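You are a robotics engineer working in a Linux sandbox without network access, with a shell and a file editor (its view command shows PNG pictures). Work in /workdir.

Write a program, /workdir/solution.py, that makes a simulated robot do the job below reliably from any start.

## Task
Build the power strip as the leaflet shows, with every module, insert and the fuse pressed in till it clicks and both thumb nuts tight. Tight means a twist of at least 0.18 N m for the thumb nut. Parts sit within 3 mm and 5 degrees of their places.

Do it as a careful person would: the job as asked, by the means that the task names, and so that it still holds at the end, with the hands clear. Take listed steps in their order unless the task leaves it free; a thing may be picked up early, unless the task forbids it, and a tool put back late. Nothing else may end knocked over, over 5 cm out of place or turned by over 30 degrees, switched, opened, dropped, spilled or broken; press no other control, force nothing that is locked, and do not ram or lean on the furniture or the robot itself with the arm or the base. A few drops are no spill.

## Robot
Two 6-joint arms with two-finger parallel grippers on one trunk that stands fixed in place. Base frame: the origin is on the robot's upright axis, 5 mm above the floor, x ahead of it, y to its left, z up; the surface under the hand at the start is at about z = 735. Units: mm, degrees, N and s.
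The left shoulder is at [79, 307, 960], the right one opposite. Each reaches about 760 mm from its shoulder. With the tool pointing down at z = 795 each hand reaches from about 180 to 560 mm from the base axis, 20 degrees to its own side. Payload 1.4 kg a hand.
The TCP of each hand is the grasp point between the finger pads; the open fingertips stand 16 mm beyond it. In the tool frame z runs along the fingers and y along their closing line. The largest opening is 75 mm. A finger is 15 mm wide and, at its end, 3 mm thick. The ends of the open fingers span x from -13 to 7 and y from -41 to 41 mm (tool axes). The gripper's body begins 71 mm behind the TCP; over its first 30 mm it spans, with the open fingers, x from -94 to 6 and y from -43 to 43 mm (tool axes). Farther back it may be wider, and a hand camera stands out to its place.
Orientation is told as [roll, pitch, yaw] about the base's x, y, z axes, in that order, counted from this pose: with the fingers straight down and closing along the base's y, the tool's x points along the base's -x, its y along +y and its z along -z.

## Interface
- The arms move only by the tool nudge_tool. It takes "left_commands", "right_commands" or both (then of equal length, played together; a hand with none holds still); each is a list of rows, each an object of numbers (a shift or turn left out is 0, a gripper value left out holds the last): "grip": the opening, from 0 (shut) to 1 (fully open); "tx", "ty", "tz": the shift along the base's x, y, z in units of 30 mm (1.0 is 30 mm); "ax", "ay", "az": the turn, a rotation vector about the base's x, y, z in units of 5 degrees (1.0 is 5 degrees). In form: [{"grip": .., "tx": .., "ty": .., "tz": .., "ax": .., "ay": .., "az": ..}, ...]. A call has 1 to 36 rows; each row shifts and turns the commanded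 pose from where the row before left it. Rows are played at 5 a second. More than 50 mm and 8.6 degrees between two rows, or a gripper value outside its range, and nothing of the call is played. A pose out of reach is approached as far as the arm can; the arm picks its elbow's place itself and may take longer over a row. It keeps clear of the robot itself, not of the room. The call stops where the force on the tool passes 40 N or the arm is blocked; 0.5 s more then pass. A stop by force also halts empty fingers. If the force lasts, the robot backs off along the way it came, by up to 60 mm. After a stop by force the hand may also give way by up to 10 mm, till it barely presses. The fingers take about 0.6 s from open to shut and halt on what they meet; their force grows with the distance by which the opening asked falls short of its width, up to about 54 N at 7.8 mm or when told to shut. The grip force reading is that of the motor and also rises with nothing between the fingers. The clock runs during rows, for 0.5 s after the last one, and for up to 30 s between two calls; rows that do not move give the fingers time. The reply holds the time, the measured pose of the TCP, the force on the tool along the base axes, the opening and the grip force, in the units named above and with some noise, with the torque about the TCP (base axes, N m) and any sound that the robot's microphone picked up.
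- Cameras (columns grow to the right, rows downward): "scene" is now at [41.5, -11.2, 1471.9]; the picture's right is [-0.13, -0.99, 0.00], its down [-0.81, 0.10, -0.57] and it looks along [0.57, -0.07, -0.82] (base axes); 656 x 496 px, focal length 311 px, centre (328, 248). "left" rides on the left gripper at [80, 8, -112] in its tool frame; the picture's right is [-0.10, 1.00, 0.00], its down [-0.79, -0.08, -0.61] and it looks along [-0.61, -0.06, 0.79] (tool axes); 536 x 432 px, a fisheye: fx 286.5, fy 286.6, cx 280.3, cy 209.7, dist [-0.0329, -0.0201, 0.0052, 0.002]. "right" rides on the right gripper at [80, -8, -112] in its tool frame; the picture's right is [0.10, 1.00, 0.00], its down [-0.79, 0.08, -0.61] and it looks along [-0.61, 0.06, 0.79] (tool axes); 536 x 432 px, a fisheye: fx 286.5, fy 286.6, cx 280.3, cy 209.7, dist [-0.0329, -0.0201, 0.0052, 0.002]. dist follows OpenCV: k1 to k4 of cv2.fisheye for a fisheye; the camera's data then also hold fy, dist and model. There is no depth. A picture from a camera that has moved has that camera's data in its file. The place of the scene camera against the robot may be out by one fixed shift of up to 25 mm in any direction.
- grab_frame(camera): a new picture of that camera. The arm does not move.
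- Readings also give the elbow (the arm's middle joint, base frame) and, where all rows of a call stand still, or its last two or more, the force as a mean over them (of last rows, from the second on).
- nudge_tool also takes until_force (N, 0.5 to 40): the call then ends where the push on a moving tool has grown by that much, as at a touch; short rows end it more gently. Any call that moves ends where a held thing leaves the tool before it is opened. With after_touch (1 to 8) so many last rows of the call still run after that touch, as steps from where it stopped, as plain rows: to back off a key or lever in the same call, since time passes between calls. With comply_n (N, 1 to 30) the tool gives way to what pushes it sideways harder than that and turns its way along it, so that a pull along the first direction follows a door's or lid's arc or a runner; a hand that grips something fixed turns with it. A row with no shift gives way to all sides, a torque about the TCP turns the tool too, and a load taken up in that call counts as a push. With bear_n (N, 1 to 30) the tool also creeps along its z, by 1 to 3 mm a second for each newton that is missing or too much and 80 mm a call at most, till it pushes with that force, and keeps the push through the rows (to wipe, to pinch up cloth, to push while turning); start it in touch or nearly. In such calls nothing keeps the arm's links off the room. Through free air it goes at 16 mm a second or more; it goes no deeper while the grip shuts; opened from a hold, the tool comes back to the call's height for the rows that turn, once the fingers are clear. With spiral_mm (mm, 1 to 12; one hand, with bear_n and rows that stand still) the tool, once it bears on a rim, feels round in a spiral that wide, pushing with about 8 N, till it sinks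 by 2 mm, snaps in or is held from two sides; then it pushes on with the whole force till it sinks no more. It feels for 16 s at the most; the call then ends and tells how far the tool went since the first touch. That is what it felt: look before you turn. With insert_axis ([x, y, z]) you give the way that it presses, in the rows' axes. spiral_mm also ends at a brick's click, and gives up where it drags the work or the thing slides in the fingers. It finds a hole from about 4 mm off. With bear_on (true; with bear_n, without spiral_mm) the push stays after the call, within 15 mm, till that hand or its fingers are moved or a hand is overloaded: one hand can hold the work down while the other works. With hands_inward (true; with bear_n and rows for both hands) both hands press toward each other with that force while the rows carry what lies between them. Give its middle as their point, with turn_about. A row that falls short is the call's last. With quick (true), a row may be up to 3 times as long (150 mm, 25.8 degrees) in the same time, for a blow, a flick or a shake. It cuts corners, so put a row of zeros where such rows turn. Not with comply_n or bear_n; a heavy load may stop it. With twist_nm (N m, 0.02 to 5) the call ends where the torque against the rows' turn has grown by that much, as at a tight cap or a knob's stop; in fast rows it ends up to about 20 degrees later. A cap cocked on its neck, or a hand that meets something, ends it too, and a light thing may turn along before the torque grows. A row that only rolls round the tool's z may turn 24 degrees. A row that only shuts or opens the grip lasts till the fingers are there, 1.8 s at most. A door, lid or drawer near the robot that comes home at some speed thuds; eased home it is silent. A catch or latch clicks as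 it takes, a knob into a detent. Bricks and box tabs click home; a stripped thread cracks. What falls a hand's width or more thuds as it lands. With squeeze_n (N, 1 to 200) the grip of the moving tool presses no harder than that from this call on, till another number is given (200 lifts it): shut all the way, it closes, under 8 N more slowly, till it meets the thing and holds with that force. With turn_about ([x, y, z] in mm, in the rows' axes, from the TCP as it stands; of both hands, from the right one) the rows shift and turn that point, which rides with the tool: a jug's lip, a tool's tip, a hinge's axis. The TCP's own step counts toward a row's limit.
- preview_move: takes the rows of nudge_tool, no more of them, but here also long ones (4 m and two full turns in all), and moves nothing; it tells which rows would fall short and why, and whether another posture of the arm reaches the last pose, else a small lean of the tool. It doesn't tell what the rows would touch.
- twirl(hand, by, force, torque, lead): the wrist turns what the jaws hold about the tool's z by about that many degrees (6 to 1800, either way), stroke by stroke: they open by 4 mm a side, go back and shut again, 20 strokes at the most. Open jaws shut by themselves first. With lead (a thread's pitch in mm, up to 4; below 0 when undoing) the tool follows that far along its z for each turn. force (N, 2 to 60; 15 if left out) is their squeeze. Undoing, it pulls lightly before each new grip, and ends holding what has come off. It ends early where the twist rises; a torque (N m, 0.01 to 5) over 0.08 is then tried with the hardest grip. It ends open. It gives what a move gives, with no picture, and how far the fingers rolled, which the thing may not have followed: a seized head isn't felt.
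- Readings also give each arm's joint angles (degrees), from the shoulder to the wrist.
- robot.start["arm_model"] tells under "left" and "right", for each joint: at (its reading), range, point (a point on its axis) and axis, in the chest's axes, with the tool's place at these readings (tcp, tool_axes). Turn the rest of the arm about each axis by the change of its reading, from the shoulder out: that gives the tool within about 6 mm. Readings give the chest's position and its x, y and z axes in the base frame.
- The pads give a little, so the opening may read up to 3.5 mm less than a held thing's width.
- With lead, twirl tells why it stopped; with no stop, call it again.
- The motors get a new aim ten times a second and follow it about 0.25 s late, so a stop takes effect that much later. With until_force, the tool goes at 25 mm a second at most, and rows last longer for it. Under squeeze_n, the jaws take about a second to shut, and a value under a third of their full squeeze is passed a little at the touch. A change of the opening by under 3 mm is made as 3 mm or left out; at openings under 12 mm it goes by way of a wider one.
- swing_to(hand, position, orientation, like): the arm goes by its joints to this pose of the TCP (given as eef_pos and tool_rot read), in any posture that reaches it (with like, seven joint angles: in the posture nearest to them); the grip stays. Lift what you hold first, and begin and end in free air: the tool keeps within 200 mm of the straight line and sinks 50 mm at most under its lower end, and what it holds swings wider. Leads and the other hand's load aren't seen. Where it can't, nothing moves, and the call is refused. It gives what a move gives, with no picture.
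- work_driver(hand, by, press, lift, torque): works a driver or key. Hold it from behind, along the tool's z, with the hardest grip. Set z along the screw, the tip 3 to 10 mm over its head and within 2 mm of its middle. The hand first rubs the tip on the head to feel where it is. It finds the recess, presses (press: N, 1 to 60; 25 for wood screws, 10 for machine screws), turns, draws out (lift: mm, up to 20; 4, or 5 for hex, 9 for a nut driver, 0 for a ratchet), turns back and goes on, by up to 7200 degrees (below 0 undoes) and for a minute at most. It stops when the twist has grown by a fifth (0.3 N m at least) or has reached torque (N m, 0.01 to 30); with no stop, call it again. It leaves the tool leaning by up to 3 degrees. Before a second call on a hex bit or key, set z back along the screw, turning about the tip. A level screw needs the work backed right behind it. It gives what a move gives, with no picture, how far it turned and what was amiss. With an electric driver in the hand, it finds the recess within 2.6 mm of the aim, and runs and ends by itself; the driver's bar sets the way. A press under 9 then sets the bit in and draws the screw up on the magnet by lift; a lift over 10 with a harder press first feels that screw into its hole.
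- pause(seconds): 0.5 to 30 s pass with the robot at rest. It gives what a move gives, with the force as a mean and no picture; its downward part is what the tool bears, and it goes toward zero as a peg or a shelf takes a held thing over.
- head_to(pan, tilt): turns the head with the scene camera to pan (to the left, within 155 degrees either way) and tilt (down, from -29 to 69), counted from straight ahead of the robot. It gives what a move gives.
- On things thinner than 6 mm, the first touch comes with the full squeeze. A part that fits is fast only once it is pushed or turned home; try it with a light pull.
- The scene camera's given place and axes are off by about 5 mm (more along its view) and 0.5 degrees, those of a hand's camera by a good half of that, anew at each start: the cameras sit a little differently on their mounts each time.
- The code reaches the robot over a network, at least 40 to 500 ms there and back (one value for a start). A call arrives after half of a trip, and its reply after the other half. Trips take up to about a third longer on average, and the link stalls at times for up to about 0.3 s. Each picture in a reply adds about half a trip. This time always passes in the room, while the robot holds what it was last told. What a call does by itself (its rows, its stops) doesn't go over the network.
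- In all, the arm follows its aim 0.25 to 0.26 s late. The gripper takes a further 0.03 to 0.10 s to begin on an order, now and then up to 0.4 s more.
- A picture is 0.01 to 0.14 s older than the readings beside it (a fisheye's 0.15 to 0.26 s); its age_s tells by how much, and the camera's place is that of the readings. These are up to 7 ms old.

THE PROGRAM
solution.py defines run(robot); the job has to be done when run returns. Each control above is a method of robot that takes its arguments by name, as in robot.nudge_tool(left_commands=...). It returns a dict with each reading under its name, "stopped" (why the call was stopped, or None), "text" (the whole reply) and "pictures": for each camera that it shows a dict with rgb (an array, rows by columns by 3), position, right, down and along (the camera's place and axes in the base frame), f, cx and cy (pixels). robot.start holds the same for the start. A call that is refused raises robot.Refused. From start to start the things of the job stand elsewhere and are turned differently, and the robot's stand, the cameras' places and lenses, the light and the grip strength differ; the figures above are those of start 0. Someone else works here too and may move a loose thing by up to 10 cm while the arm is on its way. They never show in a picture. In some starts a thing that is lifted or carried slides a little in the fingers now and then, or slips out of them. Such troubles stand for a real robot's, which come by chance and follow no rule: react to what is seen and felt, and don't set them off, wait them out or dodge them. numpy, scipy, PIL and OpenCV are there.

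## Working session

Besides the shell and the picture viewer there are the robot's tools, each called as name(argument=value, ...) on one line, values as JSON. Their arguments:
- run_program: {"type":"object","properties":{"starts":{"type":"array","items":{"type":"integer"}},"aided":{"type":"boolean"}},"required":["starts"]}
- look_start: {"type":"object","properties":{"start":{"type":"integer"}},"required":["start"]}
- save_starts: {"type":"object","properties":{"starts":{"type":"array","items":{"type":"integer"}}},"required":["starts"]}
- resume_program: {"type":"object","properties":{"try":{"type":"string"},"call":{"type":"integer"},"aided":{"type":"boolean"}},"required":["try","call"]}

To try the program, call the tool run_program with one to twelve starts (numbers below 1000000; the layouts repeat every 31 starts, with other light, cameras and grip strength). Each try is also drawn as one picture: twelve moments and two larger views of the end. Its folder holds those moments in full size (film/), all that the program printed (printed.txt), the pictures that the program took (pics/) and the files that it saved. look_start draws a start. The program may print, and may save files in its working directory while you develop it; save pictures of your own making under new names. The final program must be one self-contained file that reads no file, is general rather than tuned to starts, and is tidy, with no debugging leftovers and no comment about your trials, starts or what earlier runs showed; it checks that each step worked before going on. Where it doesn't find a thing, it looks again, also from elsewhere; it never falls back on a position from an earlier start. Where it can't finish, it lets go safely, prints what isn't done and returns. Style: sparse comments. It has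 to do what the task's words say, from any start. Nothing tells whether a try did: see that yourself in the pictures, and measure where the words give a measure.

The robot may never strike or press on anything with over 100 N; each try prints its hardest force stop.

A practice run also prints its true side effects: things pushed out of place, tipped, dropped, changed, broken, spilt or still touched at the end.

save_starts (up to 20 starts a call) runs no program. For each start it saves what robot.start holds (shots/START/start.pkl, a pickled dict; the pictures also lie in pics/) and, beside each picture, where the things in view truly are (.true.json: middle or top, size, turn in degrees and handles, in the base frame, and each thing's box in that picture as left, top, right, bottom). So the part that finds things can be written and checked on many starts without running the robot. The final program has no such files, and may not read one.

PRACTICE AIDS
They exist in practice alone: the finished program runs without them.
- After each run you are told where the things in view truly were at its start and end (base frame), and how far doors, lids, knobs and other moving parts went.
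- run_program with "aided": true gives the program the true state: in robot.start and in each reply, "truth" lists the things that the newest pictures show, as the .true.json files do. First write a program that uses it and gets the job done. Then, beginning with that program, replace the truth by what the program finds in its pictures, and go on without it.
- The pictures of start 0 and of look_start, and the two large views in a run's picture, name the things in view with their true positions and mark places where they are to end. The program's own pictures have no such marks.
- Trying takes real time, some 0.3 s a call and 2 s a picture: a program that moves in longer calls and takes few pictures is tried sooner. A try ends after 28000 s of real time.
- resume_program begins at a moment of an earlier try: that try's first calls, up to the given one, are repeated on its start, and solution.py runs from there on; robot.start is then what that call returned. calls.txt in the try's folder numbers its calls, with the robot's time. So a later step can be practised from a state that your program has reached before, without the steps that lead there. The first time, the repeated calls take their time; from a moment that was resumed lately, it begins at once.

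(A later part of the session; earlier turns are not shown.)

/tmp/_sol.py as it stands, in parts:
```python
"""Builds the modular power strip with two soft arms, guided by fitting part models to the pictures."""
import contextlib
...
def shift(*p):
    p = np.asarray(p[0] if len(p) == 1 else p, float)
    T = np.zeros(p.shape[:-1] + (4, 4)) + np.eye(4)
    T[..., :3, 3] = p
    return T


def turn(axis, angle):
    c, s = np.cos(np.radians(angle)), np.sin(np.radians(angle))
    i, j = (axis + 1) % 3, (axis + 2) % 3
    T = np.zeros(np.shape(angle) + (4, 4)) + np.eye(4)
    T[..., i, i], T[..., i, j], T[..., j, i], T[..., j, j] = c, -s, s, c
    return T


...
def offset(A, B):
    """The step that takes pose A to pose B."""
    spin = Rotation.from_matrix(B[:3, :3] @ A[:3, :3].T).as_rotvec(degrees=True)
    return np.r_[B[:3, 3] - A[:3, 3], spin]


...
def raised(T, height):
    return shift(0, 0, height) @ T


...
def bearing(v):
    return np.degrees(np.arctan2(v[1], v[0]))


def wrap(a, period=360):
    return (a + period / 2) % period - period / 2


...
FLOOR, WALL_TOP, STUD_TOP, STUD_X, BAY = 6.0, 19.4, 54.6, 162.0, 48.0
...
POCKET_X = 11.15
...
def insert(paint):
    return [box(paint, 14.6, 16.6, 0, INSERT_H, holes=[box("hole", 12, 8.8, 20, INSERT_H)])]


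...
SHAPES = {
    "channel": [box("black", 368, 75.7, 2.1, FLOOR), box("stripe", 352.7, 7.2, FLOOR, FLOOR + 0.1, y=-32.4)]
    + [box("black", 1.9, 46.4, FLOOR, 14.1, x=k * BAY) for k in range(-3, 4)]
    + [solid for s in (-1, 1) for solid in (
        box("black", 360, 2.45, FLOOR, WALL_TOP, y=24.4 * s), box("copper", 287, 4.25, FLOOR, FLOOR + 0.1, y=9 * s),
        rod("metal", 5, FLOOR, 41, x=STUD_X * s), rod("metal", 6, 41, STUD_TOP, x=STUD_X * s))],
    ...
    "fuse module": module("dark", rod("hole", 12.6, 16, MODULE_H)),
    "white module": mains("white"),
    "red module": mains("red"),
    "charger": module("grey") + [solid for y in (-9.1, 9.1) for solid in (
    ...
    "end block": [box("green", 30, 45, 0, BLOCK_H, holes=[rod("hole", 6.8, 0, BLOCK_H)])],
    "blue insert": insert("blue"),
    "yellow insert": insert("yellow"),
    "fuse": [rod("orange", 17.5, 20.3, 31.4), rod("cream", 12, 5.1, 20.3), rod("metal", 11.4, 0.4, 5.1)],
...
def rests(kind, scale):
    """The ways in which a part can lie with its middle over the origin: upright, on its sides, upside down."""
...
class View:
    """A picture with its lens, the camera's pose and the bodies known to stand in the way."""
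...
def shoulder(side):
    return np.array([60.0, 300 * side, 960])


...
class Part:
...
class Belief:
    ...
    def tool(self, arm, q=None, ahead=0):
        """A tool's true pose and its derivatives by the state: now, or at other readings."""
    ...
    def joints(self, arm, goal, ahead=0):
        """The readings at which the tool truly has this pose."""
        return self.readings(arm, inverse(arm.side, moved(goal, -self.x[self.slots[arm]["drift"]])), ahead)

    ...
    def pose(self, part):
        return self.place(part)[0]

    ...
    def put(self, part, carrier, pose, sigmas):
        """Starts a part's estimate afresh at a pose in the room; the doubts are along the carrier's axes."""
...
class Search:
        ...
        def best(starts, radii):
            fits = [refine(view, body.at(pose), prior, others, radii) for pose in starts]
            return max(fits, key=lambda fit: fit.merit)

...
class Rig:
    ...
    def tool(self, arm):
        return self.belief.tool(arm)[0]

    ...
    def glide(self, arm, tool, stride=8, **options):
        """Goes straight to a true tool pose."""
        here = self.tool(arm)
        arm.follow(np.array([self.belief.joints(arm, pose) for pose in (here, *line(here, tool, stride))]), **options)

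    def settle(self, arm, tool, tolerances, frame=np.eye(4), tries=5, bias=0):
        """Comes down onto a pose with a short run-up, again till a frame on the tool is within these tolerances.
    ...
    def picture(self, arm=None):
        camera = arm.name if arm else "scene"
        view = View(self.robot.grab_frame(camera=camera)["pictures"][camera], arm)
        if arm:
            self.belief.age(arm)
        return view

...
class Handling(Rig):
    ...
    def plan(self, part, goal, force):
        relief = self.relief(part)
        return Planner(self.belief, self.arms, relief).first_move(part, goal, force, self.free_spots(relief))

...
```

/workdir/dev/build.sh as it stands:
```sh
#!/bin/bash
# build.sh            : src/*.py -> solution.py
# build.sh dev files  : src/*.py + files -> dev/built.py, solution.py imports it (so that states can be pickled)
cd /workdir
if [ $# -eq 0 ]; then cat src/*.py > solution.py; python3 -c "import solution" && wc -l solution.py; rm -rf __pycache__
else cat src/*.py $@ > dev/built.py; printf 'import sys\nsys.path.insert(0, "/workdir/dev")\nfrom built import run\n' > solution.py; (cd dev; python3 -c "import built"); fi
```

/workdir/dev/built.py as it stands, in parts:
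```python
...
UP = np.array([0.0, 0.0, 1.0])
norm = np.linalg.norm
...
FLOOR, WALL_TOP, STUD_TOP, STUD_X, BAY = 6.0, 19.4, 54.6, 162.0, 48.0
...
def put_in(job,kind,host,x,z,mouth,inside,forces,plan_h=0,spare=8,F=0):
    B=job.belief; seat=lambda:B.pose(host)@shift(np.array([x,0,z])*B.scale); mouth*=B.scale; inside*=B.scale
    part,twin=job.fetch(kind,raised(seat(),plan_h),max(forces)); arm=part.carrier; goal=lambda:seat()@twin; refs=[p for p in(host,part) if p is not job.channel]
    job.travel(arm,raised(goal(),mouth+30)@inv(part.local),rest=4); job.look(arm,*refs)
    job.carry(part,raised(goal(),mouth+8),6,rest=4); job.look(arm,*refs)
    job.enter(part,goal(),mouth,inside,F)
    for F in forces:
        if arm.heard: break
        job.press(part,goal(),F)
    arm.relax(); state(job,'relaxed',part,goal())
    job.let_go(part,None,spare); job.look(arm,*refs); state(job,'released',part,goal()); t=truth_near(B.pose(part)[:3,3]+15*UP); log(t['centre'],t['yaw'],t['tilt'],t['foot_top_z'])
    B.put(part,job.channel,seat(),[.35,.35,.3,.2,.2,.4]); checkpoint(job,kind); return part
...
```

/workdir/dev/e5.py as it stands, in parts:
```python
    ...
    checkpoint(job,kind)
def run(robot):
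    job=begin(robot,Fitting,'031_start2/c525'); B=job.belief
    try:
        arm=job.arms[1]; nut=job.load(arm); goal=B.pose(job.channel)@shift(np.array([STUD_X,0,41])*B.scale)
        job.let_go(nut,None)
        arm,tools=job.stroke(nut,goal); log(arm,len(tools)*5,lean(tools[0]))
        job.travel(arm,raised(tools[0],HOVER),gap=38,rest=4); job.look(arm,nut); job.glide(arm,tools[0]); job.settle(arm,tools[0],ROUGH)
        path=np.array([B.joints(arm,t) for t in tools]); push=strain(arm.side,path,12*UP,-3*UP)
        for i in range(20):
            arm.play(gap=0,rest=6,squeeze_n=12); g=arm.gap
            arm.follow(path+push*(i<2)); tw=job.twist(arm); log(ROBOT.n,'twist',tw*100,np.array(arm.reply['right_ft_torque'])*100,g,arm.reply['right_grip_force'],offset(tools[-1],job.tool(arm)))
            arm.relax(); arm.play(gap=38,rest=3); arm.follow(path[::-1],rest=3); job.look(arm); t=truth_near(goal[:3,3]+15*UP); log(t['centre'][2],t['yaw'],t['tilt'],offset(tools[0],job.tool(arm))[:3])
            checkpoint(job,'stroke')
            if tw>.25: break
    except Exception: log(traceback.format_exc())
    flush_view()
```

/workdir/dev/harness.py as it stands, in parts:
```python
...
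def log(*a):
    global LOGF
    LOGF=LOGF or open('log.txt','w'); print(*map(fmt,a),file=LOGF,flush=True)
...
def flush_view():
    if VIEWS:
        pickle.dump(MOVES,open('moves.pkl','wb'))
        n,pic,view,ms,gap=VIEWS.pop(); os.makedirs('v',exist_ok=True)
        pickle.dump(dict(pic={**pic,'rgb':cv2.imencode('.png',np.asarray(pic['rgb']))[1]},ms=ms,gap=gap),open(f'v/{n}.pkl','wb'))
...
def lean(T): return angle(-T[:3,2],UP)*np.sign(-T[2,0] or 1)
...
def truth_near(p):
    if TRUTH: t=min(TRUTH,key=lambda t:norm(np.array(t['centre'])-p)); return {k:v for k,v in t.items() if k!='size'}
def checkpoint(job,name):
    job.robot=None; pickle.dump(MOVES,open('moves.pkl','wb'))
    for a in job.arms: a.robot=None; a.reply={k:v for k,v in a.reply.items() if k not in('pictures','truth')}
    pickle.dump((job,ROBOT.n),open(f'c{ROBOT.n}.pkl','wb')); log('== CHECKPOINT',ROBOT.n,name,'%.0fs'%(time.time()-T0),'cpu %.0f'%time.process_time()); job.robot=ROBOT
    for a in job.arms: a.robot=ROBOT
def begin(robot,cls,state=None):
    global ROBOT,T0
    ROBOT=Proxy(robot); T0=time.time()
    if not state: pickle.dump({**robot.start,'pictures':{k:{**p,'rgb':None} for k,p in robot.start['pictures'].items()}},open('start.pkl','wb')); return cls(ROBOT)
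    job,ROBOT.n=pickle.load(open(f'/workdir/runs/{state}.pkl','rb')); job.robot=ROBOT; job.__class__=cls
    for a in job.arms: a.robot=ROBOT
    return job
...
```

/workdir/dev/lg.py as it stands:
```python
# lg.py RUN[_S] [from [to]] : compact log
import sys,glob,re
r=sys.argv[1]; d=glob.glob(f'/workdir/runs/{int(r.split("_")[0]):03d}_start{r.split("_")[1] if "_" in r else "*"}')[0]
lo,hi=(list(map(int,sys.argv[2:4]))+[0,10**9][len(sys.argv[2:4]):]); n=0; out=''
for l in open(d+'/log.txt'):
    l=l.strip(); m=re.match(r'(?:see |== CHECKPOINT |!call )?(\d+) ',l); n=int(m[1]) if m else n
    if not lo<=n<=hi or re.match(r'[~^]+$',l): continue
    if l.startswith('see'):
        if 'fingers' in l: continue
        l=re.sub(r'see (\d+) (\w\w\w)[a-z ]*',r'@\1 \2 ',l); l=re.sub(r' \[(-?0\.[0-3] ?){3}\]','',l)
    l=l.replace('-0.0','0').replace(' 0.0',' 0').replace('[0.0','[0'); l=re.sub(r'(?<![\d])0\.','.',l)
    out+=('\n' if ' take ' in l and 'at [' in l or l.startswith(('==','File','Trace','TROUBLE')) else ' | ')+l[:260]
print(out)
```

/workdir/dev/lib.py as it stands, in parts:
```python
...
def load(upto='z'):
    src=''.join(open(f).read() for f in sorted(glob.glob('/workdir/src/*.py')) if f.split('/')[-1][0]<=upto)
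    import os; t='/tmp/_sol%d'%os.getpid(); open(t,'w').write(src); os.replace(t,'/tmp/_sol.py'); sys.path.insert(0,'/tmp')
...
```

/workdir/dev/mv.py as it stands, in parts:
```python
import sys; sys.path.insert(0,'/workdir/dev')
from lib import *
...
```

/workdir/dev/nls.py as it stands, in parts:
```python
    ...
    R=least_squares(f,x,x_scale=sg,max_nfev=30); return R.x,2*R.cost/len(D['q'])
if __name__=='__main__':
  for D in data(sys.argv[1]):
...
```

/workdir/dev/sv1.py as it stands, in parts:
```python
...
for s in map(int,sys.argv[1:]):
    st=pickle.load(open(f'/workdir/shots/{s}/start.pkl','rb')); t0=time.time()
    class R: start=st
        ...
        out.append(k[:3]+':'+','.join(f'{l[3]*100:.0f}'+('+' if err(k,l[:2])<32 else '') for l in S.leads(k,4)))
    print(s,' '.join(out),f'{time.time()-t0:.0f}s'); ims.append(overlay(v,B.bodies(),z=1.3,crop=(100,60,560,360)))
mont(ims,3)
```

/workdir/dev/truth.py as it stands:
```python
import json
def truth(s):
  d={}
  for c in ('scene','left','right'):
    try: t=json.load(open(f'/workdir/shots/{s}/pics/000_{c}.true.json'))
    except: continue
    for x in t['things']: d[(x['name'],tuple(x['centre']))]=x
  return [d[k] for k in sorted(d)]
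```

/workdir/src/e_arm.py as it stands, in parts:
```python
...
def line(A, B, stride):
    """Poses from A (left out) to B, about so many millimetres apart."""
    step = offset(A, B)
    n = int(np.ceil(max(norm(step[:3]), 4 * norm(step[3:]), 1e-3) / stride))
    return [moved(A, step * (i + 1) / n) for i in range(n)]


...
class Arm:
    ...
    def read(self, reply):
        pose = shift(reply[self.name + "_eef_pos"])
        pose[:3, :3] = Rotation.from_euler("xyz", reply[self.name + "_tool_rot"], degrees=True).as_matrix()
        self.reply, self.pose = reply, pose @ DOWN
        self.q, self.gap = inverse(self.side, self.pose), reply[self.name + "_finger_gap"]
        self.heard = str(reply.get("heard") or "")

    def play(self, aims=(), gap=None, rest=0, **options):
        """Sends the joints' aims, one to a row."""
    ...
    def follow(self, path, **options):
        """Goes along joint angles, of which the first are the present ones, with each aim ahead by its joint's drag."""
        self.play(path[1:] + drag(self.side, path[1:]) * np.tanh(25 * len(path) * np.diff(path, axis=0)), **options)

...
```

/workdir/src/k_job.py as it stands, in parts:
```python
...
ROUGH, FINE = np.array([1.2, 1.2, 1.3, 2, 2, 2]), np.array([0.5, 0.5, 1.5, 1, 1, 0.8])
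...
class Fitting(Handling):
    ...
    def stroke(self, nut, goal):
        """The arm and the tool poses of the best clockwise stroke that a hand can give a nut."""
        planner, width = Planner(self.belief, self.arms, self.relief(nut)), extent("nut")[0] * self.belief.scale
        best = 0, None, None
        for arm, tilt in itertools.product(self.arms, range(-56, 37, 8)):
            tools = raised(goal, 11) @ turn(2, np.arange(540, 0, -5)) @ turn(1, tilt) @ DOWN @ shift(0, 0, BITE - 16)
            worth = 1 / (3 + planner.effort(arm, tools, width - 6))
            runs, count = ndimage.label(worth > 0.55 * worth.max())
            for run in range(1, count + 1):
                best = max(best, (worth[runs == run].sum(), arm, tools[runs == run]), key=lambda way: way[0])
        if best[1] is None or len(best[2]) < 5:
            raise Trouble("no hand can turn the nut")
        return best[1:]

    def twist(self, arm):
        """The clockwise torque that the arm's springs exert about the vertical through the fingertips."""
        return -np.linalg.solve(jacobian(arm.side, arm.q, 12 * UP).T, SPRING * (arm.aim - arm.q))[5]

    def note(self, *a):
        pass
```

```bash
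cd /workdir && export OMP_NUM_THREADS=1 && python3 - <<'E'
s=open('src/k_job.py').read()
i,j=s.index('    def twist('),s.index('    def note(')
s=s[:i]+s[j:]
s=s.replace("np.arange(540, 0, -5)","np.arange(540, 0, -7.5)").replace("len(best[2]) < 5","len(best[2]) < 4")
open('src/k_job.py','w').write(s)
s=open('src/e_arm.py').read()
s=s.replace('''        self.heard = str(reply.get("heard") or "")''','''        self.heard, self.twist = str(reply.get("heard") or ""), reply[self.name + "_ft_torque"][2]''')
open('src/e_arm.py','w').write(s)
s=open('dev/e5.py').read()
i=s.index('def run(')
s=s[:i]+'''def run(robot):
    job=begin(robot,Fitting,'032_start2/c549'); B=job.belief
    try:
        goal=B.pose(job.channel)@shift(np.array([STUD_X,0,41])*B.scale); nut=min([p for p in B.parts if p.kind=='nut'],key=lambda p:norm(offset(B.pose(p),goal)[:3]))
        arm,tools=job.stroke(nut,goal); log(arm,len(tools)*7.5,lean(tools[0]))
        job.glide(arm,tools[0]); job.settle(arm,tools[0],ROUGH)
        path=np.array([B.joints(arm,t) for t in tools])
        for i in range(20):
            arm.play(gap=0,rest=1,squeeze_n=12); g=arm.gap
            arm.follow(path); tw=arm.twist; log(ROBOT.n,'twist',tw*100,g,arm.reply['right_grip_force'],(arm.aim-arm.q)[5])
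            arm.play([arm.q],gap=38,rest=1); arm.follow(path[::-1]); job.picture(arm); t=truth_near(goal[:3,3]+15*UP); log(t['centre'][2],t['yaw'],t['tilt'],offset(tools[0],job.tool(arm))[:3])
            checkpoint(job,'stroke')
            if tw>.17: break
        arm.play(gap=0,rest=3,squeeze_n=200)
        for t in line(tools[0],tools[3],6):
            arm.play([B.joints(arm,t)],rest=2); log(ROBOT.n,'hard',arm.twist*100,arm.q[5],(arm.aim-arm.q)[5],arm.reply['right_force'])
        arm.play([arm.q],gap=38,rest=3); job.picture(arm); t=truth_near(goal[:3,3]+15*UP); log(t['centre'][2],t['yaw'],t['tilt'])
    except Exception: log(traceback.format_exc())
    flush_view()
'''
open('dev/e5.py','w').write(s)
E
dev/build.sh dev/harness.py dev/e5.py
```

```text
(no output)
```

resume_program(try="032_start2", call=549, aided=true)

```text
start 2: the program ran to its end; ended at 1229 s after 75 calls; force stops 0; side effects: none; picture: runs/033_start2/film.png
truly, at the start (base frame, mm): module channel middle [435.0, -65.0, 763.0], turned -92.0 degrees; end block middle [237.0, -70.0, 750.0], turned -121.0 degrees; end block middle [520.0, -215.0, 750.0], turned 8.0 degrees; strip cover middle [334.0, -71.0, 745.0], turned -92.0 degrees; fuse module middle [379.0, -460.0, 753.0], turned 89.0 degrees; mains module middle [416.0, 206.0, 753.0], turned 113.0 degrees; mains module middle [381.0, -365.0, 753.0], turned -127.0 degrees; mains module middle [574.0, -387.0, 753.0], turned -44.0 degrees; charger module middle [498.0, 366.0, 753.0], turned 141.0 degrees; data module middle [389.0, 335.0, 753.0], turned -58.0 degrees; data insert middle [520.0, 107.0, 741.0], turned -79.0 degrees; data insert middle [601.0, 238.0, 741.0], turned 22.0 degrees; fuse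 carrier middle [239.0, -279.0, 742.0], turned 123.0 degrees; thumb nut middle [513.0, -74.0, 741.0], turned 145.0 degrees; thumb nut middle [250.0, -221.0, 741.0], turned -104.0 degrees; fuse block middle [287.0, -398.0, 744.0], turned -93.0 degrees
truly, at the end (base frame, mm): module channel middle [435.0, -65.0, 763.0], turned -92.0 degrees; end block middle [430.0, -239.0, 756.0], turned 88.0 degrees; end block middle [441.0, 110.0, 756.0], turned 88.0 degrees; strip cover middle [435.0, -64.0, 766.0], turned -92.0 degrees; fuse module middle [440.0, 64.0, 759.0], turned -92.0 degrees; mains module middle [438.0, 13.0, 760.0], turned 88.0 degrees; mains module middle [436.0, -39.0, 759.0], turned -92.0 degrees; mains module middle [435.0, -91.0, 759.0], turned 88.0 degrees; charger module middle [433.0, -143.0, 760.0], turned 88.0 degrees; data module middle [431.0, -195.0, 759.0], turned -92.0 degrees; data insert middle [432.0, -183.0, 777.0], turned -92.0 degrees; data insert middle [431.0, -206.0, 777.0], turned 89.0 degrees; fuse carrier middle [440.0, 64.0, 775.0], turned 160.0 degrees; thumb nut middle [513.0, -74.0, 741.0], turned 145.0 degrees; thumb nut middle [430.0, -240.0, 786.0], turned -44.0 degrees; fuse block middle [287.0, -398.0, 744.0], turned -93.0 degrees
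```

```bash
cd /workdir && python3 dev/lg.py 33
```

```text
 | right 210.0 16.0 | 550 settle (0) [.1 .2 -.3 -.1 -.1 .2] | 552 twist 4.0 26.9 15.6 1.2 | 791.0 -98.0 0 [-.9 1.8 -1.1]
== CHECKPOINT 555 stroke 35s cpu 1 | 557 twist 4.0 25.8 14.6 1.0 | 790.0 60.0 0 [-1.1 1.0 -.3]
== CHECKPOINT 560 stroke 76s cpu 1 | 562 twist 10.0 26.9 14.7 1.2 | 790.0 -142.0 0 [-.1 2.6 -1.1]
== CHECKPOINT 565 stroke 112s cpu 1 | 567 twist 5.0 26.5 13.5 1.0 | 789.0 17.0 0 [.1 2.0 -.8]
== CHECKPOINT 570 stroke 149s cpu 1 | 572 twist 6.0 26.2 13.2 .9 | 788.0 175.0 0 [.3 -.4 -1.0]
== CHECKPOINT 575 stroke 183s cpu 1 | 577 twist 2.0 26.9 14.0 1.2 | 788.0 -26.0 0 [-.6 1.7 -1.4]
== CHECKPOINT 580 stroke 214s cpu 1 | 582 twist 8.0 25.8 14.6 1.3 | 787.0 132.0 0 [.7 -.1 -1.2]
== CHECKPOINT 585 stroke 250s cpu 1 | 587 twist 1.0 26.5 14.0 1.2 | 787.0 -72.0 0 [-1.1 2.9 -1.5]
== CHECKPOINT 590 stroke 280s cpu 1 | 592 twist 2.0 26.5 13.3 .9 | 786.0 88.0 0 [-1.3 1.8 -.9]
== CHECKPOINT 595 stroke 313s cpu 1 | 597 twist 12.0 26.2 13.7 1.8 | 786.0 -26.0 0 [-.9 2.2 -1.4]
== CHECKPOINT 600 stroke 345s cpu 1 | 602 twist 18.0 25.8 11.5 1.9 | 786.0 -30.0 0 [.1 2.2 -.9]
== CHECKPOINT 605 stroke 372s cpu 1 | 607 hard -1.0 -108.5 1.0 [.6 2.2 -.7] | 608 hard 21.0 -107.8 1.7 [1.0 -.5 1.0] | 609 hard 24.0 -106.9 2.3 [1.5 -.4 2.3] | 610 hard 28.0 -105.7 2.5 [.1 -.8 2.1] | 611 hard 30.0 -104.1 2.4 [.4 -1.9 2.7] | 612 hard 31.0 -103.0 2.7 [.2 -1.5 .9] | 613 hard 33.0 -101.5 2.7 [3.0 -1.2 3.5] | 614 hard 30.0 -100.3 2.9 [.4 -1.1 2.7] | 615 hard 37.0 -98.7 2.8 [.2 -1.6 2.9] | 616 hard 32.0 -97.6 3.1 [.6 -1.6 1.0] | 617 hard 44.0 -96.1 3.1 [.7 -1.5 1.5] | 618 hard 37.0 -94.4 2.9 [.4 1.1 -.1] | 619 hard 42.0 -93.2 3.1 [2.3 -.6 3.1] | 620 hard 46.0 -91.7 3.1 [1.6 .1 1.3] | 621 hard 53.0 -90.3 3.2 [2.5 .2 4.1] | 622 hard 43.0 -89.0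 3.3 [.7 1.1 -.4] | 786.0 -44.0 0
```

```bash
cd /workdir && export OMP_NUM_THREADS=1
cat > dev/pl1.py <<'E'
import sys; sys.path.insert(0,'/workdir/dev')
from lib import *
from truth import truth
KIND={'module channel':'channel','strip cover':'cover','charger module':'charger','thumb nut':'nut','fuse carrier':'fuse'}
HOME=[(k,(i-2.5)*BAY,FLOOR,28) for i,k in enumerate(('fuse module','white module','red module','white module','charger','data module'))]+[
('end block',-STUD_X,FLOOR,0),('end block',STUD_X,FLOOR,0),('fuse',-2.5*BAY,FLOOR+16+8,8),('blue insert',2.5*BAY-POCKET_X,FLOOR+26,8),('yellow insert',2.5*BAY+POCKET_X,FLOOR+26,8),('cover',0,20.5,0),('nut',-STUD_X,47,0),('nut',STUD_X,47,0)]
def layout(s,cls=Fitting):
    class R: start=pickle.load(open(f'/workdir/shots/{s}/start.pkl','rb'))
    job=cls(R); B=job.belief; Tr=truth(s); v=View(R.start['pictures']['scene'])
    c=[t for t in Tr if t['name']=='module channel'][0]; B.x[0]=c['foot_top_z'][0]; B.x[1]=S=c['size'][0]/368; n=0;m=0
    for t in Tr:
        k=KIND.get(t['name'],t['name'])
        if k=='mains module': k=['white module','red module','white module'][n%3]; n+=1
        if k=='data insert': k=['blue insert','yellow insert'][m%2]; m+=1
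        if k not in SHAPES: continue
        T=shift(*t['centre'][:2],B.table)@turn(2,t['yaw'])@(rests(k,S)[int(t['tilt']>45)])
        B.put(job.channel if k=='channel' else Part(k),None,T,[1]*6)
    C=B.pose(job.channel); yaw=wrap(bearing(C[:3,0])+90,180)-90
    B.put(Part('leaflet'),None,shift(C[:3,3])@turn(2,yaw)@shift(0,130,0)@turn(0,60),[1]*6)
    return job
if __name__=='__main__':
  for s in map(int,sys.argv[1:]):
    job=layout(s); B=job.belief; C=B.pose(job.channel); S=B.scale; out=[]; t0=time.time()
    rr=lambda P:min(norm(P[:2,3]-shoulder(sd)[:2]) for sd in(-1,1))
    for k,x,z,F in HOME:
        goal=C@shift(x*S,0,z*S); ms=[(job.plan(p,goal,F),p) for p in B.parts if p.kind==k and not p.carrier]
        if not ms: out.append('-'); continue
        mv,p=min(ms,key=lambda m:m[0].cost if m[0] else 1e9)
        out.append(f'{mv.cost:.0f}{"" if mv.final else "*"}' if mv else f'[{k} r={rr(B.pose(p)):.0f}>{rr(goal):.0f}]'); B.put(p,job.channel,goal,[1]*6)
        if k=='nut':
            try: out[-1]+='(%d)'%(len(job.stroke(p,raised(goal,-6))[1])*7.5)
            except Trouble: out[-1]+='(0)'
    print(s,' '.join(out),f'{time.time()-t0:.0f}s',flush=True)
E
python3 dev/pl1.py 0 1 2 4 5 6 7 8 9 10 > /tmp/1 & python3 dev/pl1.py 11 12 13 14 15 16 17 18 19 20 > /tmp/2; wait; cat /tmp/1 /tmp/2
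```

```text
0 6 5 9 6 7 7 6 14 9 11 11 7 5(240) 6(97) 4s
1 6 6 11* 11* 6 6 7 9 13* [blue insert r=415>548] [yellow insert r=587>560] 6 5(232) 7(90) 9s
2 6 6 6 6 7 8 7 6 13* 16* 16* 6 6(232) 6(127) 5s
4 [fuse module r=736>486] 6 12* 14* 8 9 7 [end block r=390>628] 13* [blue insert r=321>606] [yellow insert r=574>621] 7 5(225) 8(60) 12s
5 7 6 15* 6 6 11* 8 6 13* [blue insert r=320>435] [yellow insert r=393>420] 7 5(210) 5(120) 9s
6 6 5 6 6 7 13* 6 7 [fuse r=580>445] [blue insert r=330>435] [yellow insert r=402>424] 7 5(225) 5(97) 6s
7 6 11 6 11* 8 11* 13* 12* 7 [blue insert r=599>403] [yellow insert r=668>394] 6 7(127) 5(82) 12s
8 15 6 6 7 8 7 6 6 13* 16* 17* 6 6(225) 6(105) 6s
9 8 5 6 6 11* 8 8 6 13* [blue insert r=148>472] [yellow insert r=483>464] 6 7(232) 7(75) 7s
10 9 8 7 8 8 11* 7 15* 13* [blue insert r=465>475] [yellow insert r=707>461] 7 6(187) 5(120) 9s
11 6 5 12* 13* 7 7 6 7 [fuse r=598>480] 16* 19* 7 5(217) 5(127) 9s
12 7 6 6 10 11* 11* 6 6 13* 11 20* 6 5(225) 5(105) 6s
13 8 5 7 12* 7 11* 6 7 11 12 18* 7 5(225) 5(112) 7s
14 7 6 9 6 7 9 7 7 7 11 15* 6 5(232) 5(82) 5s
15 5 7 7 10 6 7 6 6 [fuse r=556>454] 16* 16* 7 5(217) 5(97) 6s
16 10 10 6 6 15* 6 [end block r=232>532] 14* 13* 17* 18* 7 6(150) 9(135) 10s
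17 19* 6 10 14* 6 13* 6 7 13* 21* 24* 6 5(210) 6(75) 10s
18 11* 9 5 7 6 8 6 8 14* [blue insert r=324>501] [yellow insert r=383>496] 6 5(202) 5(142) 6s
19 5 9 6 7 7 7 6 6 7 11 15* 7 5(225) 7(112) 5s
20 5 5 8 13* 6 6 7 14* 7 [blue insert r=395>514] [yellow insert r=435>507] 7 5(232) 6(112) 9s
```

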